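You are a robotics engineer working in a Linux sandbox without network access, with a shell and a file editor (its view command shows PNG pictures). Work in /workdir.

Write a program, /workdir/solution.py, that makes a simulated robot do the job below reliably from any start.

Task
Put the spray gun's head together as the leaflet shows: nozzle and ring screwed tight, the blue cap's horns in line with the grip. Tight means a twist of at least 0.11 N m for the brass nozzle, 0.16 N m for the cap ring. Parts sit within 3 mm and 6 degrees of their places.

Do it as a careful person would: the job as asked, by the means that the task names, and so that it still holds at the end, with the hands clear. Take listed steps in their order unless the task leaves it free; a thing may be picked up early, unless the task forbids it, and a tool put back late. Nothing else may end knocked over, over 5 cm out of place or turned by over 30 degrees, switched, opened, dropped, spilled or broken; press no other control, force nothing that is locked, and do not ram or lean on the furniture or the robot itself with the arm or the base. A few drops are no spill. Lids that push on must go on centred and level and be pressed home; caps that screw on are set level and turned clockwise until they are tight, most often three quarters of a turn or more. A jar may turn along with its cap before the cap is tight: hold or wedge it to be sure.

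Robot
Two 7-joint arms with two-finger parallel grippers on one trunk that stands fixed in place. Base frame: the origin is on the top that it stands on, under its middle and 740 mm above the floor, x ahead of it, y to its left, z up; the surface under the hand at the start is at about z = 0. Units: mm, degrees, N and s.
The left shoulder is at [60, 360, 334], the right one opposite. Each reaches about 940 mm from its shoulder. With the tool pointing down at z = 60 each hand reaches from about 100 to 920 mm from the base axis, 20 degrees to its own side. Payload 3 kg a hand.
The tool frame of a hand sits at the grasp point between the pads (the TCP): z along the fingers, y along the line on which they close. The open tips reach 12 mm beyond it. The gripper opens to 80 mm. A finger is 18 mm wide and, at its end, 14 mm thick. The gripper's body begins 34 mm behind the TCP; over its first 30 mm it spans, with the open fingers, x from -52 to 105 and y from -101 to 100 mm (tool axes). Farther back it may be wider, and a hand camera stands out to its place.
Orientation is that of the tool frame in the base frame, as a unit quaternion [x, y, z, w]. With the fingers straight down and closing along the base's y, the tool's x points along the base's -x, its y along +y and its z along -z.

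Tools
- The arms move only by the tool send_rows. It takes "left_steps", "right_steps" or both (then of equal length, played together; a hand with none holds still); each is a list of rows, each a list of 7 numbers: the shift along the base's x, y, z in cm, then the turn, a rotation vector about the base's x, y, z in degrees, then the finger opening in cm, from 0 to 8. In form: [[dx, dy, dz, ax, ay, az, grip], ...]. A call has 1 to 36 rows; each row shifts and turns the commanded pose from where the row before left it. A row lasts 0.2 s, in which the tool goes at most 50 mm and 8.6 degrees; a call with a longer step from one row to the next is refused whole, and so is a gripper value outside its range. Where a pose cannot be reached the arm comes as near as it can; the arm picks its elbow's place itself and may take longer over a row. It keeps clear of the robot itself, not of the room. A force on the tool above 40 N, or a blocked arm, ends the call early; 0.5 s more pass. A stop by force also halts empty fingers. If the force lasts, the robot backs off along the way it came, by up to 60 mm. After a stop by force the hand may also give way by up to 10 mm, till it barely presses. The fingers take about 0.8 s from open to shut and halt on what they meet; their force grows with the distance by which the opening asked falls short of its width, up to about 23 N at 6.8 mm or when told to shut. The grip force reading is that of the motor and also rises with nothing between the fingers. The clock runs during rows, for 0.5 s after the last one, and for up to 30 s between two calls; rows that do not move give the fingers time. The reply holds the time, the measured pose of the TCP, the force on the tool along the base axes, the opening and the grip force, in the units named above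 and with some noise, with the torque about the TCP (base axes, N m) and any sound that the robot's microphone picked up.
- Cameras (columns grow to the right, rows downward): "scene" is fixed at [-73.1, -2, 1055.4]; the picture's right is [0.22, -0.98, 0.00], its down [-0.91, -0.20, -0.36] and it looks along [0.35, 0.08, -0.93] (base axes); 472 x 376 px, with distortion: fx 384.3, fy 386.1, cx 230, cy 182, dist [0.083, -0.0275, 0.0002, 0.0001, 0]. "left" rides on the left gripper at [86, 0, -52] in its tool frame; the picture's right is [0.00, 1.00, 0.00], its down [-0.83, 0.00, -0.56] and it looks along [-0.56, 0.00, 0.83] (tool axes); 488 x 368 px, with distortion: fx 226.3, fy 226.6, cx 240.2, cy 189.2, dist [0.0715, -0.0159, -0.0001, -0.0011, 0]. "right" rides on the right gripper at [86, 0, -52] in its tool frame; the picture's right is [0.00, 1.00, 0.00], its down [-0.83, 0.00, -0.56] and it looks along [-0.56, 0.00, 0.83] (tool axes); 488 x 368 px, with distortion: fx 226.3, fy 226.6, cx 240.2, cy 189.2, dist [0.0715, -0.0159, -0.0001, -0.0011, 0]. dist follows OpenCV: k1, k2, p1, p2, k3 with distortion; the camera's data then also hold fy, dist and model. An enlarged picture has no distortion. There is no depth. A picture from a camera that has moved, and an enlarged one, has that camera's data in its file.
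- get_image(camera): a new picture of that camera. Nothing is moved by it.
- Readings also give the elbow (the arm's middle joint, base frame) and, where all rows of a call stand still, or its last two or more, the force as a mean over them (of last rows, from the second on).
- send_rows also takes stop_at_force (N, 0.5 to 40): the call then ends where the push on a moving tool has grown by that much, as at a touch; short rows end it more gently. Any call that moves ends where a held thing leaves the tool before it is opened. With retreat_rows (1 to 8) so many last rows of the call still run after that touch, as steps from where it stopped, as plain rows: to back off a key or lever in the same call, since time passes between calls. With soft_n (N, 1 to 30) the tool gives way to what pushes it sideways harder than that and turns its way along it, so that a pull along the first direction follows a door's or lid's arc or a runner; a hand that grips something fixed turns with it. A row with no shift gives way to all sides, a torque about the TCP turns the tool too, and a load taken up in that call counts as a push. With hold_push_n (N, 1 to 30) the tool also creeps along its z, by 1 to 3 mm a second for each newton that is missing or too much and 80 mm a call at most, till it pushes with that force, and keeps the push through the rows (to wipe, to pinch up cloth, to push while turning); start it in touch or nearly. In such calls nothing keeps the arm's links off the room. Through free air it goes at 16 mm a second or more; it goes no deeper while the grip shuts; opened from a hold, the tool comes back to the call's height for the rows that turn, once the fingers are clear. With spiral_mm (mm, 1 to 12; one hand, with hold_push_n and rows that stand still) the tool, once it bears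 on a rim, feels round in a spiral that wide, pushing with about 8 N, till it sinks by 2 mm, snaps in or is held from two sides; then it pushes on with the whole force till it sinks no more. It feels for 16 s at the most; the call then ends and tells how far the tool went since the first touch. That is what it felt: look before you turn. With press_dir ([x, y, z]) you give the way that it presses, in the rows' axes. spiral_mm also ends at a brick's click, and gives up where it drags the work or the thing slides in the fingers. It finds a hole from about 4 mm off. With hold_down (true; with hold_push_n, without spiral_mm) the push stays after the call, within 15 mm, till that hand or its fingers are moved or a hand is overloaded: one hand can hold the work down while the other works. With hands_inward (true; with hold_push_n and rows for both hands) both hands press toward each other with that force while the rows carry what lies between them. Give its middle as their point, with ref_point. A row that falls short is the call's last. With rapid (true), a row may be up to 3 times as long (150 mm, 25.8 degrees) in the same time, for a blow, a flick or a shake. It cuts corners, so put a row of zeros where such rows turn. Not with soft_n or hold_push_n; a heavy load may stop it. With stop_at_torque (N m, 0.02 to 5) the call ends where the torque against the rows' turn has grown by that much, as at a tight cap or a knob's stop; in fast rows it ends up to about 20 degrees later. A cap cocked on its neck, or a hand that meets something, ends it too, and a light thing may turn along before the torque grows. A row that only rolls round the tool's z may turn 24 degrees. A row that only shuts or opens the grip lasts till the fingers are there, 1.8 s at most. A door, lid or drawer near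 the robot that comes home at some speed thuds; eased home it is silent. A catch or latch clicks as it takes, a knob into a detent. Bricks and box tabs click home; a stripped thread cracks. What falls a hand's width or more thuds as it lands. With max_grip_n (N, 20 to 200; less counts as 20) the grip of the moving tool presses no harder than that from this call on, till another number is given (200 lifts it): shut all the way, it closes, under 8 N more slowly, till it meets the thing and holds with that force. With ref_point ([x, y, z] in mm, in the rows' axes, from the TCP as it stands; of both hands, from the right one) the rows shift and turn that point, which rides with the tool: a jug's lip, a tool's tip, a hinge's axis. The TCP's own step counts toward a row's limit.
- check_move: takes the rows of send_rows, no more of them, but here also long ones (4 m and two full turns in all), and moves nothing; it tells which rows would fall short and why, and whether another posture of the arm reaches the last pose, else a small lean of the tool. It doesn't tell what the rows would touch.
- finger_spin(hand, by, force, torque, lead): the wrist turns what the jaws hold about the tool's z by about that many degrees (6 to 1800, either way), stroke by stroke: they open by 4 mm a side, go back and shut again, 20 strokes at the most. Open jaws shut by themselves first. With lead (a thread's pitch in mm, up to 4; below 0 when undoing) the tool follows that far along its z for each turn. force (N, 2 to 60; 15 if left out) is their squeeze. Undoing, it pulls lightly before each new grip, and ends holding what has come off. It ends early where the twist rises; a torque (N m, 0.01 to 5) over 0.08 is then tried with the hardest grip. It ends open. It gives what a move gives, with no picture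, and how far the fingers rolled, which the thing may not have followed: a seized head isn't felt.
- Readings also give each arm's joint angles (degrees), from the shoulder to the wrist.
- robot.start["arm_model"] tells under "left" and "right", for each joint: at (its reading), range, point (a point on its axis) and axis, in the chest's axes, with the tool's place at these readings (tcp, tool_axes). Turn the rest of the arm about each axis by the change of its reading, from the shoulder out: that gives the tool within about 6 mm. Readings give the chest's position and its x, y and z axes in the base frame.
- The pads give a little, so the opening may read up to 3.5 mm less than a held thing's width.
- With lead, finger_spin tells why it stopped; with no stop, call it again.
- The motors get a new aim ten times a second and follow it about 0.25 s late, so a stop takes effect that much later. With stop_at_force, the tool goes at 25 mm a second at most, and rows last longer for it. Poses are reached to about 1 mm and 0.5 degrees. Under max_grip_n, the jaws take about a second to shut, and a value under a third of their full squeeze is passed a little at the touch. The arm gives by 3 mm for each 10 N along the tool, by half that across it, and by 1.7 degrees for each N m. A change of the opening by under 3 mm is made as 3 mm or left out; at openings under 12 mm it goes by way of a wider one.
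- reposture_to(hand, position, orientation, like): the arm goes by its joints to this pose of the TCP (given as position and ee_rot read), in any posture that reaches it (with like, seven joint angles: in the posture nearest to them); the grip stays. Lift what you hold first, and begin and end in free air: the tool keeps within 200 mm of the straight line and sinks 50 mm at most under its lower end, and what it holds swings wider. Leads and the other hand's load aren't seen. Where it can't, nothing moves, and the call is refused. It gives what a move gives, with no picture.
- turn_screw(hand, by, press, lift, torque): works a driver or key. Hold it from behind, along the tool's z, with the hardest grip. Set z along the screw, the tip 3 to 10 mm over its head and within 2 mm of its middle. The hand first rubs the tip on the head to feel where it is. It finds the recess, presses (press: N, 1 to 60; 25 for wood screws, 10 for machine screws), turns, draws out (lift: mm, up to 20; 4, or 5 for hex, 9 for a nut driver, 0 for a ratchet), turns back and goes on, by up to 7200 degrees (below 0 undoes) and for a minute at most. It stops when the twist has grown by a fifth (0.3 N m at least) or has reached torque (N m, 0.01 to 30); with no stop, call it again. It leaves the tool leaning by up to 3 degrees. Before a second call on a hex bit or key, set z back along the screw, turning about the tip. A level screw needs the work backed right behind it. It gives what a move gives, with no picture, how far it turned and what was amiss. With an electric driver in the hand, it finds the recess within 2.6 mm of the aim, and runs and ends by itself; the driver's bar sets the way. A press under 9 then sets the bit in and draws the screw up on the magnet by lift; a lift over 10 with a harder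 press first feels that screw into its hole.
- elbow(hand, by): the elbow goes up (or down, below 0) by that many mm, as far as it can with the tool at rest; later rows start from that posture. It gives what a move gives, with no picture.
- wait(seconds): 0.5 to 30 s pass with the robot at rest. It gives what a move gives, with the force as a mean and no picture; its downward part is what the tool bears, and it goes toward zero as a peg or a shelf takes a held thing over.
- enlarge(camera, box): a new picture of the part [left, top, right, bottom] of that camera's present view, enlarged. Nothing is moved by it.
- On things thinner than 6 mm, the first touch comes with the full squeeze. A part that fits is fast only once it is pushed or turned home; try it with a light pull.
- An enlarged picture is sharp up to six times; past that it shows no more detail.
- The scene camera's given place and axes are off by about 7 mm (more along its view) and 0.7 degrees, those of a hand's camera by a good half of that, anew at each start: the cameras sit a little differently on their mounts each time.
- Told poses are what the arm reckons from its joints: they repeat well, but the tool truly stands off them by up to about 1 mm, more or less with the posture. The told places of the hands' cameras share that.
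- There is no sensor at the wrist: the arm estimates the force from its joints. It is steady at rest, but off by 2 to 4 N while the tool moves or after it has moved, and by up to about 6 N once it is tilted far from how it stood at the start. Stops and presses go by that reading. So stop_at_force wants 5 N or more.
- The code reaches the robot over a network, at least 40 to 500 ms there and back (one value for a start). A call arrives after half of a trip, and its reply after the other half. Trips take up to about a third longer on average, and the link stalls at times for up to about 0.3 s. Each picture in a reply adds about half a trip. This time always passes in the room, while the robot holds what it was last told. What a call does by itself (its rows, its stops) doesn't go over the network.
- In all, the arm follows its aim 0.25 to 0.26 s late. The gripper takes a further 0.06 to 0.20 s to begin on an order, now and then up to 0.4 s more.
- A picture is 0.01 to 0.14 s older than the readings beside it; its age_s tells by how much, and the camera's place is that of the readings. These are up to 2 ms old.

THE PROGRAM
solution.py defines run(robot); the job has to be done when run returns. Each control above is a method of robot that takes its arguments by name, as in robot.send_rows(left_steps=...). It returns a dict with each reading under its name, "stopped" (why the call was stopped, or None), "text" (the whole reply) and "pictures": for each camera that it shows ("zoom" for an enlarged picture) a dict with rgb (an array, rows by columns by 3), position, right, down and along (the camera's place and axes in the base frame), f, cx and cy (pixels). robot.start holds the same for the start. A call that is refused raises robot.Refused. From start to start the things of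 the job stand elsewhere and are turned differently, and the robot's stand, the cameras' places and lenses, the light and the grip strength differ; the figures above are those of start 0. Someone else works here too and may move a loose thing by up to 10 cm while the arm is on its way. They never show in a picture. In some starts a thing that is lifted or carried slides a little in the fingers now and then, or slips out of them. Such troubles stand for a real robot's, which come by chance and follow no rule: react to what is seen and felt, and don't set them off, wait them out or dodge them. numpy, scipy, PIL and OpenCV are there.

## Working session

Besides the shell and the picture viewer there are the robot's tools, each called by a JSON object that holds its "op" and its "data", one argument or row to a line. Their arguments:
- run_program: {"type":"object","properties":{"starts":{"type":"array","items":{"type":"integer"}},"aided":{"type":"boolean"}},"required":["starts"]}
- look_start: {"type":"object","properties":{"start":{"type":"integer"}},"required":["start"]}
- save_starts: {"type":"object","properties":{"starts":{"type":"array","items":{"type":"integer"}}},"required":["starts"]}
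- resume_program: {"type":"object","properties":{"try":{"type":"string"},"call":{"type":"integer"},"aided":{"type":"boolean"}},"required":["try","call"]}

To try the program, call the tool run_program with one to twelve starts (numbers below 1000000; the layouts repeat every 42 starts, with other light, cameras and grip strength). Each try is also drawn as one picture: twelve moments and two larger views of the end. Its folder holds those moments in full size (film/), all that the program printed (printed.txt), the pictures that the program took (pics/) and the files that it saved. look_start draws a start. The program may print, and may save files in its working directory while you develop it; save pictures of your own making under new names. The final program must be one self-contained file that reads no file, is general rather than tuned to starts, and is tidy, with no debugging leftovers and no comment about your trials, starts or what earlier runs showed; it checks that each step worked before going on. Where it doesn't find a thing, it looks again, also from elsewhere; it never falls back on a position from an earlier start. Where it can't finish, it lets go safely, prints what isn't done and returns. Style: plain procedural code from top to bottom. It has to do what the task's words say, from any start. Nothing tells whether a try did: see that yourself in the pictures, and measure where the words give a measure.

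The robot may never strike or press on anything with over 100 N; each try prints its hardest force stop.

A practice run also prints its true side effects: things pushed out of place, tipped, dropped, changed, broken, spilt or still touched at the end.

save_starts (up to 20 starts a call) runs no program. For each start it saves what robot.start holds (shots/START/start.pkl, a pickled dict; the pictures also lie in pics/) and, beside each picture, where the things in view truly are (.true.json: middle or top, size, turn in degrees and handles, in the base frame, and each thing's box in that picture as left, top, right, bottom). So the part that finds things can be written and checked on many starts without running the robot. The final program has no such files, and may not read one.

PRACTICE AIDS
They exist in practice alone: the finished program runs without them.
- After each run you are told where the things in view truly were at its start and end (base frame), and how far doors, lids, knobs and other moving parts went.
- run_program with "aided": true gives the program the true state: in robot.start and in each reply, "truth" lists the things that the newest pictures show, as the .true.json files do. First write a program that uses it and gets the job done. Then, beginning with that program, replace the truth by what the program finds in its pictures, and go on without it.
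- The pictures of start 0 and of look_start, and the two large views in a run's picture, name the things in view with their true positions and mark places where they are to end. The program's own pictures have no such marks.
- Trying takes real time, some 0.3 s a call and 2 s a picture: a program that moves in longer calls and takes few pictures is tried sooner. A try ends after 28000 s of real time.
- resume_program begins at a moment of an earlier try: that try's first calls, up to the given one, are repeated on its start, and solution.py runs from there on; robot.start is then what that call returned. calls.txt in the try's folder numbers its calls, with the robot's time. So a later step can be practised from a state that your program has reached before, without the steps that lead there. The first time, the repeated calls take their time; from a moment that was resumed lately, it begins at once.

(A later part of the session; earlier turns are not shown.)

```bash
            for option in reach_options(w, hand, paths, np.array([g.cost for g in batch])):''','''        for hand, cost in hands.items():
            for option in reach_options(w, hand, paths, cost + np.array([g.cost for g in batch])):''')
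sub('f_plan.py','''        if options:
            break
    return sorted(options''','''        if options and min(option.cost for option in options) < batch[-1].cost + 7:
            break
    return sorted(options''')
sub('f_plan.py','find_grips(w, name, pose, False), HANDS)','find_grips(w, name, pose, False), EITHER_HAND)')
sub('f_plan.py','w.fitters if upright else HANDS)','w.fitters if upright else EITHER_HAND)')
sub('f_plan.py','STAND_OFF = 50.0\n','EITHER_HAND = dict.fromkeys(HANDS, 0.0)\nSTAND_OFF = 50.0\n')
sub('f_plan.py','        option.pose = poses[option.index]\n','')
sub('f_plan.py','again; each carries its tool pose."""','again."""')
E
cat > src/g_job.py <<'E'


# ---------------------------------------------------------------- taking a part up and putting it down

def stand_off(pose):
    return shifted(pose, -pose[1][:, 2] * STAND_OFF)


def approach(w, name):
    """Bring an open hand near the part and look at it from there; returns the hand and its grip."""
    for _ in range(4):
        option = take_option(w, plan_pick(w, name, w.parts[name]))
        if not option:
            raise Setback("no hand gets at it")
        if not look_closely(w, option.hand, name):
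            w.failures.append((option.hand, option.pose))
            raise Setback("it is not where it was seen")
        position, rotation = tool_pose(w, option.hand)
        grips = [(grip.cost + 0.15 * swung, k, grip) for k, grip in enumerate(find_grips(w, name, w.parts[name], option.grip.seating))
                 for swung in [np.linalg.norm(rotvec(grip.pose[1] @ rotation.T))]
                 if swung < 14 and np.linalg.norm(stand_off(grip.pose)[0] - position) < 22 and grip.cost < option.grip.cost + 3]
        if grips:
            return option.hand, min(grips)[2]
    w.failures.append((option.hand, option.pose))
    raise Setback("it looks different from each side")


def look_at_held(w, hand, name, also=()):
    """Check that the hand still has the part; returns its pose in the tool (None if unclear) and the view."""
    if not holding(w, hand):
        raise Setback("it has left the fingers")
    view = close_view(w, hand, [middle_of(name, compose(tool_pose(w, hand), w.held[hand])), *also], SHAPES[name].radius + 12)
    held, shifted_in_grip = find_held(view, name, w.held[hand])
    if held and shifted_in_grip:
        w.held[hand] = held
    return held, view


def close_on(w, hand, name, pose, width):
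    """Shut the fingers on the part at this pose, note how they have it, and tell whether they do."""
    if not -4 < set_grip(w, hand, 0) - width < 2:
        set_grip(w, hand, width + 12)
        return False
    held = compose(inverse(tool_pose(w, hand)), pose)
    axis = held[1][:, 2]
    rotation = swing(axis, EY * np.sign(axis[1]) if abs(axis[1]) > 0.7 else axis * [1, 0, 1]) @ held[1]
    w.held[hand] = middle_of(name, held) * [1, 0, 1] - rotation[:, 2] * SHAPES[name].height / 2, rotation
    return True


def take_up(w, name):
    """Pick the loose part up; returns the hand, and whether it can take the part to the gun as it holds it."""
    hand, grip = approach(w, name)
    print('GRIP', name, hand, grip.seating, grip.pose[0], grip.pose[1][:, 2], grip.pose[1][:, 1], grip.held[0], round(grip.cost, 1))  #DBG
    if abs(w.grip[hand] - grip.opening) > 3:
        set_grip(w, hand, grip.opening)
    if slide_to(w, hand, stand_off(grip.pose)):
        slide_to(w, hand, grip.pose, step=8, stop_at_force=12)
    if np.linalg.norm(tool_pose(w, hand)[0] - grip.pose[0]) > 2.5 or not close_on(w, hand, name, w.parts[name], grip.width):
        w.failures.append((hand, grip.pose))
        slide_to(w, hand, stand_off(grip.pose), stop_at_force=20)
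        raise Setback("the fingers did not get round it")
    forget(w, name)
    slide(w, hand, EZ * STAND_OFF, rest=1)
    held, _ = look_at_held(w, hand, name)
    return hand, bool(held) and angle(held[1][:, 2], -EZ) < 14 and grip.seating


def set_down(w, hand, name):
    """Put the held part down where it is easy to take, upright if the grip allows it."""
    width = width_of(w, hand)
    option = take_option(w, plan_set_down(w, hand, name, w.held[hand], width))
    if not option:
        raise Setback("there is no place to set it down")
    position, rotation = option.pose
    held = look_at_held(w, hand, name)[0] or w.held[hand]
    lowest = min(((held[0] + SHAPES[name].hull @ held[1].T) @ rotation[2]).min() - 0.3,
                 -RELEASE_HEIGHTS[angle(RELEASE_UPS, rotation[2]).argmin()])
    slide_to(w, hand, (np.r_[position[:2], ground_level(w, position, 0) - lowest], rotation), step=8, stop_at_force=7)
    w.parts[name] = compose(tool_pose(w, hand), held)
    print('DOWN', name, w.parts[name][0], tilt_of(w.parts[name]))  #DBG
    set_grip(w, hand, width + 15)
    act(w, "wait", seconds=0.5)
    slide(w, hand, EZ * STAND_OFF, rest=1)
    if not look_closely(w, hand, name):
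        forget(w, name)


# ---------------------------------------------------------------- working at the head

# How far over a part's lower face the TCP stands to turn it on the head.
TURNING_HEIGHT = {"seal": 12.5, "nozzle": 14.5, "baffle": 12.5, "cap": 24.0, "ring": 21.0}
# The threads: pitch, the twist that ends the running down, and the twist of the last pull.
THREADS = {"nozzle": (1.0, 0.13, 0.18), "ring": (1.5, 0.19, 0.27)}
ROOM_TO_ROLL = (0, -40, 0, 40, 0)
EMPTY_GRIP = 12 * EZ, DOWN


def over_head(w, held, level, yaw):
    """The tool pose that has the held part on the head's axis, at this level and turned by yaw."""
    return compose(compose(w.gun, (EZ * level, turn(EZ * yaw))), inverse(held))


def head_options(w, hand, held, level, yaws, rolls=ROOM_TO_ROLL, costs=0.0):
    """Arm options for bringing a held part down the head's axis, with room to roll the hand there."""
    return reach_options(w, hand, [[over_head(w, held, w.stack_top + 40, yaw)]
                                   + [over_head(w, held, level, yaw + roll) for roll in rolls] for yaw in yaws], costs)


def choose_fitters(w):
    """Note which hands can work at the head, each with what it costs over the better one."""
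    costs = {hand: option.cost for hand in HANDS for option in head_options(w, hand, EMPTY_GRIP, 0, range(0, 360, 30))[:1]}
    if not costs:
        raise Trouble("no hand gets to the gun's head")
    w.fitters = {hand: (cost - min(costs.values())) / 2 for hand, cost in costs.items()}


def near_head(w, hand):
    offset = tool_pose(w, hand)[0] - w.gun[0]
    return np.hypot(*offset[:2]) < 30 and offset[2] < 130


def hand_over_head(w, name, anew=False):
    """Have an open hand stand straight over the head; returns it."""
    hand = next((hand for hand in HANDS if near_head(w, hand)), None)
    if anew or not hand:
        options = [option for hand in w.fitters for option in head_options(w, hand, EMPTY_GRIP, 0, range(0, 360, 30))]
        option = take_option(w, sorted(options, key=lambda option: option.cost))
        if not option:
            raise Setback("no hand gets to the head")
        hand = option.hand
    if abs(w.grip[hand] - 2 * GRIP_ZONES[name][0] - 11) > 3:
        set_grip(w, hand, 2 * GRIP_ZONES[name][0] + 11)
    position, rotation = tool_pose(w, hand)
    height = w.gun[0][2] + w.stack_top + 22
    if position[2] < height - 8:
        slide(w, hand, EZ * (height - position[2]), rest=1)
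    pose = np.r_[w.gun[0][:2], height], swing(rotation[:, 2], -EZ) @ rotation
    if np.linalg.norm(pose[0] - tool_pose(w, hand)[0]) > 8 or angle(rotation[:, 2], -EZ) > 1.5:
        slide_to(w, hand, pose, rest=1)
    return hand


def level_of(w, name):
    return w.seated[name][0][2]


def sits_well(w, name):
    pose = w.seated[name]
    return HOME[name] - 2 < pose[0][2] < SET_ON[name] + 1.6 and np.hypot(*pose[0][:2]) < 2.2 and tilt_of(pose) < 5


def note_seated(w, name, pose):
    """Note the part's pose on the head, or with no pose that it is off."""
    w.seated.pop(name, None)
    if pose:
        w.seated[name] = pose
    w.stack_top = max([27.0] + [level_of(w, part) + SHAPES[part].height for part in w.seated])
    w.stack_radius = max([6.0] + [SHAPES[part].radius for part in w.seated])


def look_at_head(w, name):
    """See with an open hand whether and how the part sits on the head, from another side too if need be."""
    for anew in (False, True):
        hand = hand_over_head(w, name, anew)
        view = close_view(w, hand, [w.gun[0] - 10 * EZ, w.gun[0] + EZ * (w.stack_top + 5)], 26)
        pose = find_head(w, view, but=name) and find_on_gun(w, view, name)
        if pose:
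            break
        w.failures.append((hand, (w.gun[0] + EMPTY_GRIP[0], tool_pose(w, hand)[1])))
    note_seated(w, name, pose)
    if pose and sits_well(w, name):
        straight = swing(pose[1][:, 2], EZ) @ pose[1]
        note_seated(w, name, (EZ * (pose[0][2] if name in THREADS else HOME[name]), straight))
    return bool(pose)


def line_up(w, hand, name, yaw):
    """Bring the held part just over the head by sight; returns its pose in the tool."""
    for _ in range(3):
        held, view = look_at_held(w, hand, name, [w.gun[0]])
        if not held or angle(held[1][:, 2], -EZ) > 16:
            raise Setback("it sits askew in the fingers")
        if not find_head(w, view, (SHAPES[name], compose(view.tool, held))):
            w.failures.append((hand, over_head(w, held, SET_ON[name], yaw)))
            raise Setback("the head does not show where it was")
        aim = over_head(w, held, w.stack_top + 4, yaw)
        near = np.linalg.norm(aim[0] - tool_pose(w, hand)[0]) < 3
        if not slide_to(w, hand, aim, step=12, rest=1):
            w.failures.append((hand, over_head(w, held, SET_ON[name], yaw)))
            raise Setback("the hand does not get over the head")
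        if near:
            break
    return held


def set_on(w, hand, name):
    """Lower the held part onto the head and let go."""
    yaws = np.arange(0, 360, 20)
    rolls, costs = ((0,), 10.0 * (yaws % 180 > 0)) if name == "cap" else (ROOM_TO_ROLL, 0.0)
    option = take_option(w, head_options(w, hand, w.held[hand], SET_ON[name], yaws, rolls, costs))
    if not option:
        raise Setback("the hand does not get it to the gun")
    yaw = yaws[option.index]

    def entered():
        print('LEVEL', name, local(compose(tool_pose(w, hand), held)[0], w.gun))  #DBG
        return local(compose(tool_pose(w, hand), held)[0], w.gun)[2] < max(SET_ON[name] + 1.2, ENTRY[name] - 6)

    for width in (2, 3, 3, 4):
        held = line_up(w, hand, name, yaw)
        slide_to(w, hand, over_head(w, held, SET_ON[name] - 1.5, yaw), step=4, stop_at_force=6)
        if not entered():
            send(w, hand, [STILL] * 4, hold_push_n=5, spiral_mm=width)
        if entered():
            break
        slide(w, hand, EZ * (w.gun[0][2] + w.stack_top + 8 - compose(tool_pose(w, hand), held)[0][2]), step=12, rest=1)
    else:
        raise Setback("it does not go on")
    set_grip(w, hand, width_of(w, hand) + 11)
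    note_seated(w, name, (EZ * SET_ON[name], np.eye(3)))


def reach_round(w, name):
    """Lower an open hand round the part on the head; returns the hand."""
    hand = hand_over_head(w, name)
    middle = middle_of(name, compose(w.gun, w.seated[name]))
    goal = middle + EZ * (TURNING_HEIGHT[name] - SHAPES[name].height / 2), tool_pose(w, hand)[1]
    slide_to(w, hand, (np.r_[goal[0][:2], tool_pose(w, hand)[0][2]], goal[1]))
    slide_to(w, hand, goal, step=8, stop_at_force=10)
    if tool_pose(w, hand)[0][2] > goal[0][2] + 2.5:
        raise Setback("the fingers do not get round it on the head")
    return hand


def take_off(w, name):
    """Lift a part that sits badly off the head again; returns the hand."""
    hand = reach_round(w, name)
    if not close_on(w, hand, name, compose(w.gun, w.seated[name]), 2 * GRIP_ZONES[name][0]):
        raise Setback("the fingers do not get hold of it on the head")
    level = level_of(w, name)
    note_seated(w, name, None)
    slide(w, hand, EZ * (w.stack_top + 25 - level), step=8, rest=1, stop_at_force=20)
    return hand


def get_clear(w, name):
    """After a setback: lift the hands off the work and give up what is no longer known."""
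    for hand in HANDS:
        if hand in w.held and not holding(w, hand):
            w.last_seen[name] = tool_pose(w, hand)[0]
            set_grip(w, hand, 2 * SHAPES[name].radius + 14)
        if near_head(w, hand):
            slide(w, hand, EZ * max(w.gun[0][2] + w.stack_top + 45 - tool_pose(w, hand)[0][2], 0), step=12, stop_at_force=20)
    forget(w, name)


def locate(w, name):
    """Find a part whose place is not known, on the head or about the board."""
    at_head = any(near_head(w, hand) for hand in HANDS)
    if not (at_head and look_at_head(w, name) or search(w, name) or look_at_head(w, name)):
        raise Trouble(f"the {name} is not to be seen")


def fit_part(w, name):
    """Get the part onto the head, by as many changes of grip and new beginnings as that takes."""
    for _ in range(14):
        w.robot.snap(w)  #DBG
        try:
            for hand in list(w.held):
                set_down(w, hand, name)
            if name not in w.parts:
                locate(w, name)
            if name in w.seated and sits_well(w, name):
                return
            hand, ready = (take_off(w, name), True) if name in w.seated else take_up(w, name)
            if ready:
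                set_on(w, hand, name)
        except Setback as setback:
            print(f"The {name}: {setback}. Beginning again.")
            get_clear(w, name)
    raise Trouble(f"the {name} could not be put on")


def spin(w, name, by, torque):
    """Turn a threaded part and look at it afterwards; tells whether the twist rose to the torque."""
    hand = reach_round(w, name)
    act(w, "finger_spin", hand=hand, by=by, force=15, torque=torque, lead=float(np.sign(by)) * THREADS[name][0])
    twisted = "twist" in (w.reading["stopped"] or "")
    w.aim[hand] = tool_pose(w, hand)[0]
    set_grip(w, hand, 2 * GRIP_ZONES[name][0] + 11)
    if not look_at_head(w, name):
        raise Setback("it is no longer on the head")
    w.robot.tr(name)  #DBG
    return twisted


def screw_tight(w, name):
    """Run the part down its thread till it is home and the twist rises, and pull it tight."""
    _, snug, tight = THREADS[name]
    idle = 0
    while idle < 3:
        before = level_of(w, name)
        twisted = spin(w, name, 1800, snug)
        if twisted and level_of(w, name) < HOME[name] + 1.1:
            w.robot.snap(w)  #DBG
            spin(w, name, 60, tight)
            return
        idle += level_of(w, name) > before - 0.4
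    raise Trouble(f"the {name} does not screw down")


def horn_error(w):
    rotation = w.seated["cap"][1]
    return (np.degrees(np.arctan2(rotation[1, 0], rotation[0, 0])) + 90) % 180 - 90
E
cat > e9.py <<'E'
def job(robot):
    w=make_world(robot); robot.w=w
    for h in HANDS: print(calibrate(w,h))
    survey(w); choose_fitters(w); print(w.fitters)
    for name in ORDER:
        fit_part(w,name); robot.snap(w); robot.tr(name)
        if name in THREADS: screw_tight(w,name)
    look_at_head(w,'cap'); print('HORN',horn_error(w))
E
./mk.sh e9.py False; cat v5.py
```

```text
from lib import *
from tr import truth0
from am import AM
import sys
NAMES={'nozzle seal':'seal','brass nozzle':'nozzle','air baffle':'baffle','air cap':'cap','cap ring':'ring'}
def one(s):
    import lib
    out=[];ims=[]
    st,log=loadlog(f'020_start{s}'); T=truth0(s)
    for l in log: T.update({t['name']:t for t in l['truth'] or []})
    tag=lambda t:[logview(l) for l in log if l['tag']==t]
    w=SimpleNamespace(arms={h:make_arm(st,h) for h in HANDS},stack_top=27.,stack_radius=6.)
    v=tag('wide')[-1]; w.board,_=find_board(v); w.leaflet=find_leaflet(v,w.board)
    q=[tag('gun')[0],tag('head')[0]]; lib.close_view=lambda *a:q.pop(0)
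    t=time.time(); w.gun=find_gun(w,'right',v)
    out.append(f"{s} gun {w.gun[0]-np.array(T['spray gun']['centre'])*[1,1,0]-[-.15,-17.6,148.8]} {rotvec(w.gun[1])} {time.time()-t:.1f}s")
    tiles=tag('tile')
    for N,n in NAMES.items():
        t=time.time(); c=sorted([x for v in tiles for x in sightings(w,v,n)],key=lambda x:-x[0]); C=np.array(T[N]['centre'])
        good=[x for x in c if np.linalg.norm((x[1]-C)[:2])<20]; bad=[x for x in c if np.linalg.norm((x[1]-C)[:2])>=20]
        t1=time.time(); z=tag(N)[0]; p=recognise(w,z,n,good[0][1] if good else C,lying_ways(n))
        out.append(f"   {n:6} sight {good and round(good[0][0],2)} off {good and np.linalg.norm((good[0][1]-C)[:2]).round(1)} false {bad and (round(bad[0][0],2),bad[0][1][:2].round())} | err {p and (middle_of(n,p)-C).round(1)} tilt {p and tilt_of(p).round()}/{T[N]['tilt']} {np.round(w.last[1:],2)} {t1-t:.1f} {time.time()-t1:.1f}s")
        im=draw(z,[(SHAPES[n],p)] if p else [],2); c=np.int32(project(z,C)*2); ims.append(im[max(c[1]-95,0):c[1]+95,max(c[0]-95,0):c[0]+95] if n in('seal','nozzle') else cv2.resize(im[max(c[1]-170,0):c[1]+170,max(c[0]-170,0):c[0]+170],(190,190),interpolation=cv2.INTER_AREA))
    return out,ims
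if __name__=='__main__':
    from multiprocessing import Pool
    cv2.setNumThreads(1)
    R=Pool(2).map(one,(1,2,4,7,18,19,21,24,30,33,35,41))
    print('\n'.join(sum((r[0] for r in R),[]))); sheet(sum((r[1] for r in R),[]),'pics/s1.png',10)
```

```bash
cd /workdir && ls && wc -l src/*.py && cat mk.sh e9.py devhead.py && cat src/a_head.py
```

```text
__pycache__
am.py
base0.py
devhead.py
dv.py
e.py
e1.py
e10.py
e2.py
e3.py
e4.py
e5.py
e6.py
e7.py
e8.py
e9.py
ed.py
ex0.py
lg.sh
lib.py
mk.sh
mont.py
mount0.pkl
pads.pkl
pics
res.pkl
runs
shots
snap.py
solution.py
src
src_old1
start0
t1.py
t2.py
t3.py
t4.py
t5.py
t6.py
tab.py
tr.py
v1.py
v10.py
v11.py
v2.py
v3.py
v4.py
v5.py
v6.py
v7.py
v8.py
v9.py
   83 src/a_head.py
  302 src/b_arm.py
  288 src/c_fit.py
  258 src/d_move.py
  387 src/e_look.py
  204 src/f_plan.py
  315 src/g_job.py
 1837 total
#!/bin/bash
# usage: mk.sh experiment.py  -> dev solution
cd /workdir; cat src/[a-y]_*.py > solution.py; echo "VERBOSE=${2:-True}" >> solution.py; cat $1 >> solution.py; cat devhead.py >> solution.py; python3 -m py_compile solution.py
def job(robot):
    w=make_world(robot); robot.w=w
    for h in HANDS: print(calibrate(w,h))
    survey(w); choose_fitters(w); print(w.fitters)
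    for name in ORDER:
        fit_part(w,name); robot.snap(w); robot.tr(name)
        if name in THREADS: screw_tight(w,name)
    look_at_head(w,'cap'); print('HORN',horn_error(w))

import pickle as _pk, time as _tm, traceback as _tb
np.set_printoptions(suppress=True,linewidth=220,precision=1)
class Spy:
    """logs calls and pictures"""
    def __init__(s,robot,verbose=True):
        s._r=robot; s.h="right"; s.start=robot.start; s.Refused=robot.Refused; s.log=[]; s.n=0; s.last=robot.start; s.tag=''; s.verbose=verbose; s.w=None; s.t0=_tm.time(); s.truth=None; s.snaps={}
    def __getattr__(s,name):
        f=getattr(s._r,name)
        def call(**kw):
            try: r=f(**kw)
            except s.Refused as e:
                print(f'  [{s.n}] REFUSED',name,str(e)[:300]); raise
            s.n+=1
            if r.get('truth'): s.truth={t['name']:t for t in r['truth']}
            if r.get('pictures'):
                for c,p in r['pictures'].items():
                    w=s.w
                    s.log.append(dict(n=s.n,tag=s.tag,camera=kw.get('camera'),pic=p,state={k:v for k,v in s.last.items() if k not in('pictures','text','truth')},truth=r.get('truth'),
                        mount=w and dict(w.mount),told_mount=w and dict(w.told_mount),gun=w and w.gun,board=w and w.board,leaflet=w and w.leaflet,parts=w and dict(w.parts),seated=w and dict(w.seated),held=w and dict(w.held),stack=w and (w.stack_top,w.stack_radius),by=_tb.extract_stack()[-4].name))
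            elif 't' in r:
                s.last=r
                h=kw.get('hand') or ('left' if 'left_steps' in kw else 'right' if 'right_steps' in kw else getattr(s,'h','right')); s.h=h
                ex=[l for l in r['text'].split('\n') if not l.startswith(('t:','left_','right_','chest','left joints','right joints','head pan'))]
                if s.verbose or ex or r['stopped']:
                    o={k:v for k,v in kw.items() if k not in('left_steps','right_steps','hand','position','orientation','like')}
                    dq=f" dq{np.abs(np.array(r[h+'_joint angles'])-kw['like']).max():.0f}" if 'like' in kw else ''
                    print(f"  [{s.n}] {r['t']} {name[:6]} {h[0]} {o or ''} p{r[h+'_position']} F{r[h+'_contact_force']} T{r[h+'_wrist_torque']} w{r[h+'_width']}/{r[h+'_finger_force']} q{np.round(r[h+'_joint angles']).astype(int).tolist()}{dq}",r['stopped'] or '',ex or '')
            return r
        return call
    def snap(s,w):
        d={k:v for k,v in vars(w).items() if k not in('robot','reading','lens')}; d['reading']={k:v for k,v in w.reading.items() if k not in('pictures','truth','arm_model')}
        d['lens']={c:{**{k:v for k,v in p.items() if k!='rgb'},'size':p['rgb'].shape} for c,p in w.lens.items()}
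        s.snaps[s.n]=_pk.dumps(d); print('SNAP',s.n,s.last['t'])
    def restore(s,blob,n):
        import base64,zlib
        w=SimpleNamespace(robot=s,**_pk.loads(zlib.decompress(base64.b64decode(blob)))); s.w=w; s.n=n
        for p in w.lens.values(): p['rgb']=np.zeros(p['size'],np.uint8)
        act(w,'wait',seconds=.5)
        return w
    def save(s):
        _pk.dump(dict(start=s.start,log=s.log,snaps=s.snaps),open('log.pkl','wb')); print('calls',s.n,'pics',len(s.log),'real',round(_tm.time()-s.t0),'cpu',round(_tm.process_time()))
    def tr(s,*names):
        for n,t in (s.truth or {}).items():
            if any(k in n for k in names): print('     TRUTH',n,t['centre'],'yaw',t['yaw'],'tilt',t['tilt'],t['foot_top_z'])
def run(robot):
    import sys
    spy=Spy(robot,True); out=sys.stdout
    if not VERBOSE: sys.stdout=open('dbg.txt','w',buffering=1)
    try: job(spy)
    except Exception:
        _tb.print_exc(file=sys.stdout); print(_tb.format_exc().split('\n')[-2][:200],file=out)
    finally: spy.save(); sys.stdout=out
"""Assemble the spray gun's head: seal, nozzle, baffle, air cap, cap ring.

Lengths are in mm, angles in degrees. A pose is a pair (position, rotation matrix)
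in the base frame. A part's own frame has its origin in the middle of its lower
face and z along its axis.
"""
import itertools
from types import SimpleNamespace

import cv2
import numpy as np
from scipy.sparse.csgraph import dijkstra
from scipy.spatial import ConvexHull
from scipy.spatial.transform import Rotation

HANDS = ("left", "right")
ORDER = ("seal", "nozzle", "baffle", "cap", "ring")
# How high a part's lower face is over the head's face: once it is set on, and once it is home.
SET_ON = {"seal": 0.0, "nozzle": 12.0, "baffle": 0.0, "cap": 9.0, "ring": -1.0}
HOME = {"seal": 0.0, "nozzle": 9.0, "baffle": 0.0, "cap": 9.0, "ring": -6.0}
# The height of a part's lower face at which it meets its tightest place on the way down.
ENTRY = {"seal": 16.0, "nozzle": 16.0, "baffle": 20.0, "cap": 20.0, "ring": 15.0}
# How far each may sit off its place on the head, sideways and in height.
PLAY = {"head": (0.01, 0.01, 0.01), "seal": (0.15, 0.15, 0.2), "nozzle": (0.1, 0.1, 0.3), "baffle": (0.4, 0.4, 0.2),
        "cap": (0.5, 0.5, 0.2), "ring": (0.2, 0.2, 0.4)}
# The tilts of a part's axis at which it lies still on a level surface.
RESTING_TILTS = {"seal": (0, 90), "nozzle": (0, 90, 120), "baffle": (0, 90), "cap": (0, 96), "ring": (0, 90, 180)}
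REVERSIBLE = ("seal", "baffle")
EX, EY, EZ = np.eye(3)
DOWN = np.diag([-1.0, 1.0, -1.0])


class Trouble(Exception):
    """The job cannot go on; the text says why."""


class Setback(Exception):
    """A step did not work out and is to be begun again; the text says which."""


# ---------------------------------------------------------------- geometry

def unit(v):
    v = np.asarray(v, float)
    return v / np.maximum(np.linalg.norm(v, axis=-1, keepdims=True), 1e-9)


def turn(rotvec):
    return Rotation.from_rotvec(rotvec, degrees=True).as_matrix()


def rotvec(matrix):
    return Rotation.from_matrix(matrix).as_rotvec(degrees=True)


def angle(a, b):
    return np.degrees(np.arccos(np.clip(np.sum(unit(a) * unit(b), -1), -1, 1)))


def swing(a, b):
    """The shortest rotation that takes direction a to direction b."""
    normal = np.cross(a, b)
    if np.linalg.norm(normal) < 1e-6:
        normal = np.cross(a, [0.6, 0.48, 0.64])
    return turn(unit(normal) * angle(a, b))


def compose(a, b):
    return a[0] + a[1] @ b[0], a[1] @ b[1]


def inverse(a):
    return -a[1].T @ a[0], a[1].T


def shifted(pose, shift):
    return pose[0] + shift, pose[1]


def leaning(yaw, lean):
    """Fingers down, turned by yaw; a positive lean lowers the camera's side."""
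    return turn(EZ * yaw) @ DOWN @ turn(-EY * lean)
```

```bash
cd /workdir && cat src/g_job.py
```

```text
# ---------------------------------------------------------------- taking a part up and putting it down

def stand_off(pose):
    return shifted(pose, -pose[1][:, 2] * STAND_OFF)


def approach(w, name):
    """Bring an open hand near the part and look at it from there; returns the hand and its grip."""
    for _ in range(4):
        option = take_option(w, plan_pick(w, name, w.parts[name]))
        if not option:
            raise Setback("no hand gets at it")
        if not look_closely(w, option.hand, name):
            w.failures.append((option.hand, option.pose))
            raise Setback("it is not where it was seen")
        position, rotation = tool_pose(w, option.hand)
        grips = [(grip.cost + 0.15 * swung, k, grip) for k, grip in enumerate(find_grips(w, name, w.parts[name], option.grip.seating))
                 for swung in [np.linalg.norm(rotvec(grip.pose[1] @ rotation.T))]
                 if swung < 14 and np.linalg.norm(stand_off(grip.pose)[0] - position) < 22 and grip.cost < option.grip.cost + 3]
        if grips:
            return option.hand, min(grips)[2]
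    w.failures.append((option.hand, option.pose))
    raise Setback("it looks different from each side")


def look_at_held(w, hand, name, also=()):
    """Check that the hand still has the part; returns its pose in the tool (None if unclear) and the view."""
    if not holding(w, hand):
        raise Setback("it has left the fingers")
    view = close_view(w, hand, [middle_of(name, compose(tool_pose(w, hand), w.held[hand])), *also], SHAPES[name].radius + 12)
    held, shifted_in_grip = find_held(view, name, w.held[hand])
    if held and shifted_in_grip:
        w.held[hand] = held
    return held, view


def close_on(w, hand, name, pose, width):
    """Shut the fingers on the part at this pose, note how they have it, and tell whether they do."""
    if not -4 < set_grip(w, hand, 0) - width < 2:
        set_grip(w, hand, width + 12)
        return False
    held = compose(inverse(tool_pose(w, hand)), pose)
    axis = held[1][:, 2]
    rotation = swing(axis, EY * np.sign(axis[1]) if abs(axis[1]) > 0.7 else axis * [1, 0, 1]) @ held[1]
    w.held[hand] = middle_of(name, held) * [1, 0, 1] - rotation[:, 2] * SHAPES[name].height / 2, rotation
    return True


def take_up(w, name):
    """Pick the loose part up; returns the hand, and whether it can take the part to the gun as it holds it."""
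    hand, grip = approach(w, name)
    print('GRIP', name, hand, grip.seating, grip.pose[0], grip.pose[1][:, 2], grip.pose[1][:, 1], grip.held[0], round(grip.cost, 1))  #DBG
    if abs(w.grip[hand] - grip.opening) > 3:
        set_grip(w, hand, grip.opening)
    if slide_to(w, hand, stand_off(grip.pose)):
        slide_to(w, hand, grip.pose, step=8, stop_at_force=12)
    if np.linalg.norm(tool_pose(w, hand)[0] - grip.pose[0]) > 2.5 or not close_on(w, hand, name, w.parts[name], grip.width):
        w.failures.append((hand, grip.pose))
        slide_to(w, hand, stand_off(grip.pose), stop_at_force=20)
        raise Setback("the fingers did not get round it")
    forget(w, name)
    slide(w, hand, EZ * STAND_OFF, rest=1)
    held, _ = look_at_held(w, hand, name)
    return hand, bool(held) and angle(held[1][:, 2], -EZ) < 14 and grip.seating


def set_down(w, hand, name):
    """Put the held part down where it is easy to take, upright if the grip allows it."""
    width = width_of(w, hand)
    option = take_option(w, plan_set_down(w, hand, name, w.held[hand], width))
    if not option:
        raise Setback("there is no place to set it down")
    position, rotation = option.pose
    held = look_at_held(w, hand, name)[0] or w.held[hand]
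    lowest = min(((held[0] + SHAPES[name].hull @ held[1].T) @ rotation[2]).min() - 0.3,
                 -RELEASE_HEIGHTS[angle(RELEASE_UPS, rotation[2]).argmin()])
    slide_to(w, hand, (np.r_[position[:2], ground_level(w, position, 0) - lowest], rotation), step=8, stop_at_force=7)
    w.parts[name] = compose(tool_pose(w, hand), held)
    print('DOWN', name, w.parts[name][0], tilt_of(w.parts[name]))  #DBG
    set_grip(w, hand, width + 15)
    act(w, "wait", seconds=0.5)
    slide(w, hand, EZ * STAND_OFF, rest=1)
    if not look_closely(w, hand, name):
        forget(w, name)


# ---------------------------------------------------------------- working at the head

# How far over a part's lower face the TCP stands to turn it on the head.
TURNING_HEIGHT = {"seal": 12.5, "nozzle": 14.5, "baffle": 12.5, "cap": 24.0, "ring": 21.0}
# The threads: pitch, the twist that ends the running down, and the twist of the last pull.
THREADS = {"nozzle": (1.0, 0.13, 0.18), "ring": (1.5, 0.19, 0.27)}
ROOM_TO_ROLL = (0, -40, 0, 40, 0)
EMPTY_GRIP = 12 * EZ, DOWN


def over_head(w, held, level, yaw):
    """The tool pose that has the held part on the head's axis, at this level and turned by yaw."""
    return compose(compose(w.gun, (EZ * level, turn(EZ * yaw))), inverse(held))


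def head_options(w, hand, held, level, yaws, rolls=ROOM_TO_ROLL, costs=0.0):
    """Arm options for bringing a held part down the head's axis, with room to roll the hand there."""
    return reach_options(w, hand, [[over_head(w, held, w.stack_top + 40, yaw)]
                                   + [over_head(w, held, level, yaw + roll) for roll in rolls] for yaw in yaws], costs)


def choose_fitters(w):
    """Note which hands can work at the head, each with what it costs over the better one."""
    costs = {hand: option.cost for hand in HANDS for option in head_options(w, hand, EMPTY_GRIP, 0, range(0, 360, 30))[:1]}
    if not costs:
        raise Trouble("no hand gets to the gun's head")
    w.fitters = {hand: (cost - min(costs.values())) / 2 for hand, cost in costs.items()}


def near_head(w, hand):
    offset = tool_pose(w, hand)[0] - w.gun[0]
    return np.hypot(*offset[:2]) < 30 and offset[2] < 130


def hand_over_head(w, name, anew=False):
    """Have an open hand stand straight over the head; returns it."""
    hand = next((hand for hand in HANDS if near_head(w, hand)), None)
    if anew or not hand:
        options = [option for hand in w.fitters for option in head_options(w, hand, EMPTY_GRIP, 0, range(0, 360, 30))]
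        option = take_option(w, sorted(options, key=lambda option: option.cost))
        if not option:
            raise Setback("no hand gets to the head")
        hand = option.hand
    if abs(w.grip[hand] - 2 * GRIP_ZONES[name][0] - 11) > 3:
        set_grip(w, hand, 2 * GRIP_ZONES[name][0] + 11)
    position, rotation = tool_pose(w, hand)
    height = w.gun[0][2] + w.stack_top + 22
    if position[2] < height - 8:
        slide(w, hand, EZ * (height - position[2]), rest=1)
    pose = np.r_[w.gun[0][:2], height], swing(rotation[:, 2], -EZ) @ rotation
    if np.linalg.norm(pose[0] - tool_pose(w, hand)[0]) > 8 or angle(rotation[:, 2], -EZ) > 1.5:
        slide_to(w, hand, pose, rest=1)
    return hand


def level_of(w, name):
    return w.seated[name][0][2]


def sits_well(w, name):
    pose = w.seated[name]
    return HOME[name] - 2 < pose[0][2] < SET_ON[name] + 1.6 and np.hypot(*pose[0][:2]) < 2.2 and tilt_of(pose) < 5


def note_seated(w, name, pose):
    """Note the part's pose on the head, or with no pose that it is off."""
    w.seated.pop(name, None)
    if pose:
        w.seated[name] = pose
    w.stack_top = max([27.0] + [level_of(w, part) + SHAPES[part].height for part in w.seated])
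    w.stack_radius = max([6.0] + [SHAPES[part].radius for part in w.seated])


def look_at_head(w, name):
    """See with an open hand whether and how the part sits on the head, from another side too if need be."""
    for anew in (False, True):
        hand = hand_over_head(w, name, anew)
        view = close_view(w, hand, [w.gun[0] - 10 * EZ, w.gun[0] + EZ * (w.stack_top + 5)], 26)
        pose = find_head(w, view, but=name) and find_on_gun(w, view, name)
        if pose:
            break
        w.failures.append((hand, (w.gun[0] + EMPTY_GRIP[0], tool_pose(w, hand)[1])))
    note_seated(w, name, pose)
    if pose and sits_well(w, name):
        straight = swing(pose[1][:, 2], EZ) @ pose[1]
        note_seated(w, name, (EZ * (pose[0][2] if name in THREADS else HOME[name]), straight))
    return bool(pose)


def line_up(w, hand, name, yaw):
    """Bring the held part just over the head by sight; returns its pose in the tool."""
    for _ in range(3):
        held, view = look_at_held(w, hand, name, [w.gun[0]])
        if not held or angle(held[1][:, 2], -EZ) > 16:
            raise Setback("it sits askew in the fingers")
        if not find_head(w, view, (SHAPES[name], compose(view.tool, held))):
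            w.failures.append((hand, over_head(w, held, SET_ON[name], yaw)))
            raise Setback("the head does not show where it was")
        aim = over_head(w, held, w.stack_top + 4, yaw)
        near = np.linalg.norm(aim[0] - tool_pose(w, hand)[0]) < 3
        if not slide_to(w, hand, aim, step=12, rest=1):
            w.failures.append((hand, over_head(w, held, SET_ON[name], yaw)))
            raise Setback("the hand does not get over the head")
        if near:
            break
    return held


def set_on(w, hand, name):
    """Lower the held part onto the head and let go."""
    yaws = np.arange(0, 360, 20)
    rolls, costs = ((0,), 10.0 * (yaws % 180 > 0)) if name == "cap" else (ROOM_TO_ROLL, 0.0)
    option = take_option(w, head_options(w, hand, w.held[hand], SET_ON[name], yaws, rolls, costs))
    if not option:
        raise Setback("the hand does not get it to the gun")
    yaw = yaws[option.index]

    def entered():
        print('LEVEL', name, local(compose(tool_pose(w, hand), held)[0], w.gun))  #DBG
        return local(compose(tool_pose(w, hand), held)[0], w.gun)[2] < max(SET_ON[name] + 1.2, ENTRY[name] - 6)

    for width in (2, 3, 3, 4):
        held = line_up(w, hand, name, yaw)
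        slide_to(w, hand, over_head(w, held, SET_ON[name] - 1.5, yaw), step=4, stop_at_force=6)
        if not entered():
            send(w, hand, [STILL] * 4, hold_push_n=5, spiral_mm=width)
        if entered():
            break
        slide(w, hand, EZ * (w.gun[0][2] + w.stack_top + 8 - compose(tool_pose(w, hand), held)[0][2]), step=12, rest=1)
    else:
        raise Setback("it does not go on")
    set_grip(w, hand, width_of(w, hand) + 11)
    note_seated(w, name, (EZ * SET_ON[name], np.eye(3)))


def reach_round(w, name):
    """Lower an open hand round the part on the head; returns the hand."""
    hand = hand_over_head(w, name)
    middle = middle_of(name, compose(w.gun, w.seated[name]))
    goal = middle + EZ * (TURNING_HEIGHT[name] - SHAPES[name].height / 2), tool_pose(w, hand)[1]
    slide_to(w, hand, (np.r_[goal[0][:2], tool_pose(w, hand)[0][2]], goal[1]))
    slide_to(w, hand, goal, step=8, stop_at_force=10)
    if tool_pose(w, hand)[0][2] > goal[0][2] + 2.5:
        raise Setback("the fingers do not get round it on the head")
    return hand


def take_off(w, name):
    """Lift a part that sits badly off the head again; returns the hand."""
    hand = reach_round(w, name)
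    if not close_on(w, hand, name, compose(w.gun, w.seated[name]), 2 * GRIP_ZONES[name][0]):
        raise Setback("the fingers do not get hold of it on the head")
    level = level_of(w, name)
    note_seated(w, name, None)
    slide(w, hand, EZ * (w.stack_top + 25 - level), step=8, rest=1, stop_at_force=20)
    return hand


def get_clear(w, name):
    """After a setback: lift the hands off the work and give up what is no longer known."""
    for hand in HANDS:
        if hand in w.held and not holding(w, hand):
            w.last_seen[name] = tool_pose(w, hand)[0]
            set_grip(w, hand, 2 * SHAPES[name].radius + 14)
        if near_head(w, hand):
            slide(w, hand, EZ * max(w.gun[0][2] + w.stack_top + 45 - tool_pose(w, hand)[0][2], 0), step=12, stop_at_force=20)
    forget(w, name)


def locate(w, name):
    """Find a part whose place is not known, on the head or about the board."""
    at_head = any(near_head(w, hand) for hand in HANDS)
    if not (at_head and look_at_head(w, name) or search(w, name) or look_at_head(w, name)):
        raise Trouble(f"the {name} is not to be seen")


def fit_part(w, name):
    """Get the part onto the head, by as many changes of grip and new beginnings as that takes."""
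    for _ in range(14):
        w.robot.snap(w)  #DBG
        try:
            for hand in list(w.held):
                set_down(w, hand, name)
            if name not in w.parts:
                locate(w, name)
            if name in w.seated and sits_well(w, name):
                return
            hand, ready = (take_off(w, name), True) if name in w.seated else take_up(w, name)
            if ready:
                set_on(w, hand, name)
        except Setback as setback:
            print(f"The {name}: {setback}. Beginning again.")
            get_clear(w, name)
    raise Trouble(f"the {name} could not be put on")


def spin(w, name, by, torque):
    """Turn a threaded part and look at it afterwards; tells whether the twist rose to the torque."""
    hand = reach_round(w, name)
    act(w, "finger_spin", hand=hand, by=by, force=15, torque=torque, lead=float(np.sign(by)) * THREADS[name][0])
    twisted = "twist" in (w.reading["stopped"] or "")
    w.aim[hand] = tool_pose(w, hand)[0]
    set_grip(w, hand, 2 * GRIP_ZONES[name][0] + 11)
    if not look_at_head(w, name):
        raise Setback("it is no longer on the head")
    w.robot.tr(name)  #DBG
    return twisted


def screw_tight(w, name):
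    """Run the part down its thread till it is home and the twist rises, and pull it tight."""
    _, snug, tight = THREADS[name]
    idle = 0
    while idle < 3:
        before = level_of(w, name)
        twisted = spin(w, name, 1800, snug)
        if twisted and level_of(w, name) < HOME[name] + 1.1:
            w.robot.snap(w)  #DBG
            spin(w, name, 60, tight)
            return
        idle += level_of(w, name) > before - 0.4
    raise Trouble(f"the {name} does not screw down")


def horn_error(w):
    rotation = w.seated["cap"][1]
    return (np.degrees(np.arctan2(rotation[1, 0], rotation[0, 0])) + 90) % 180 - 90
```

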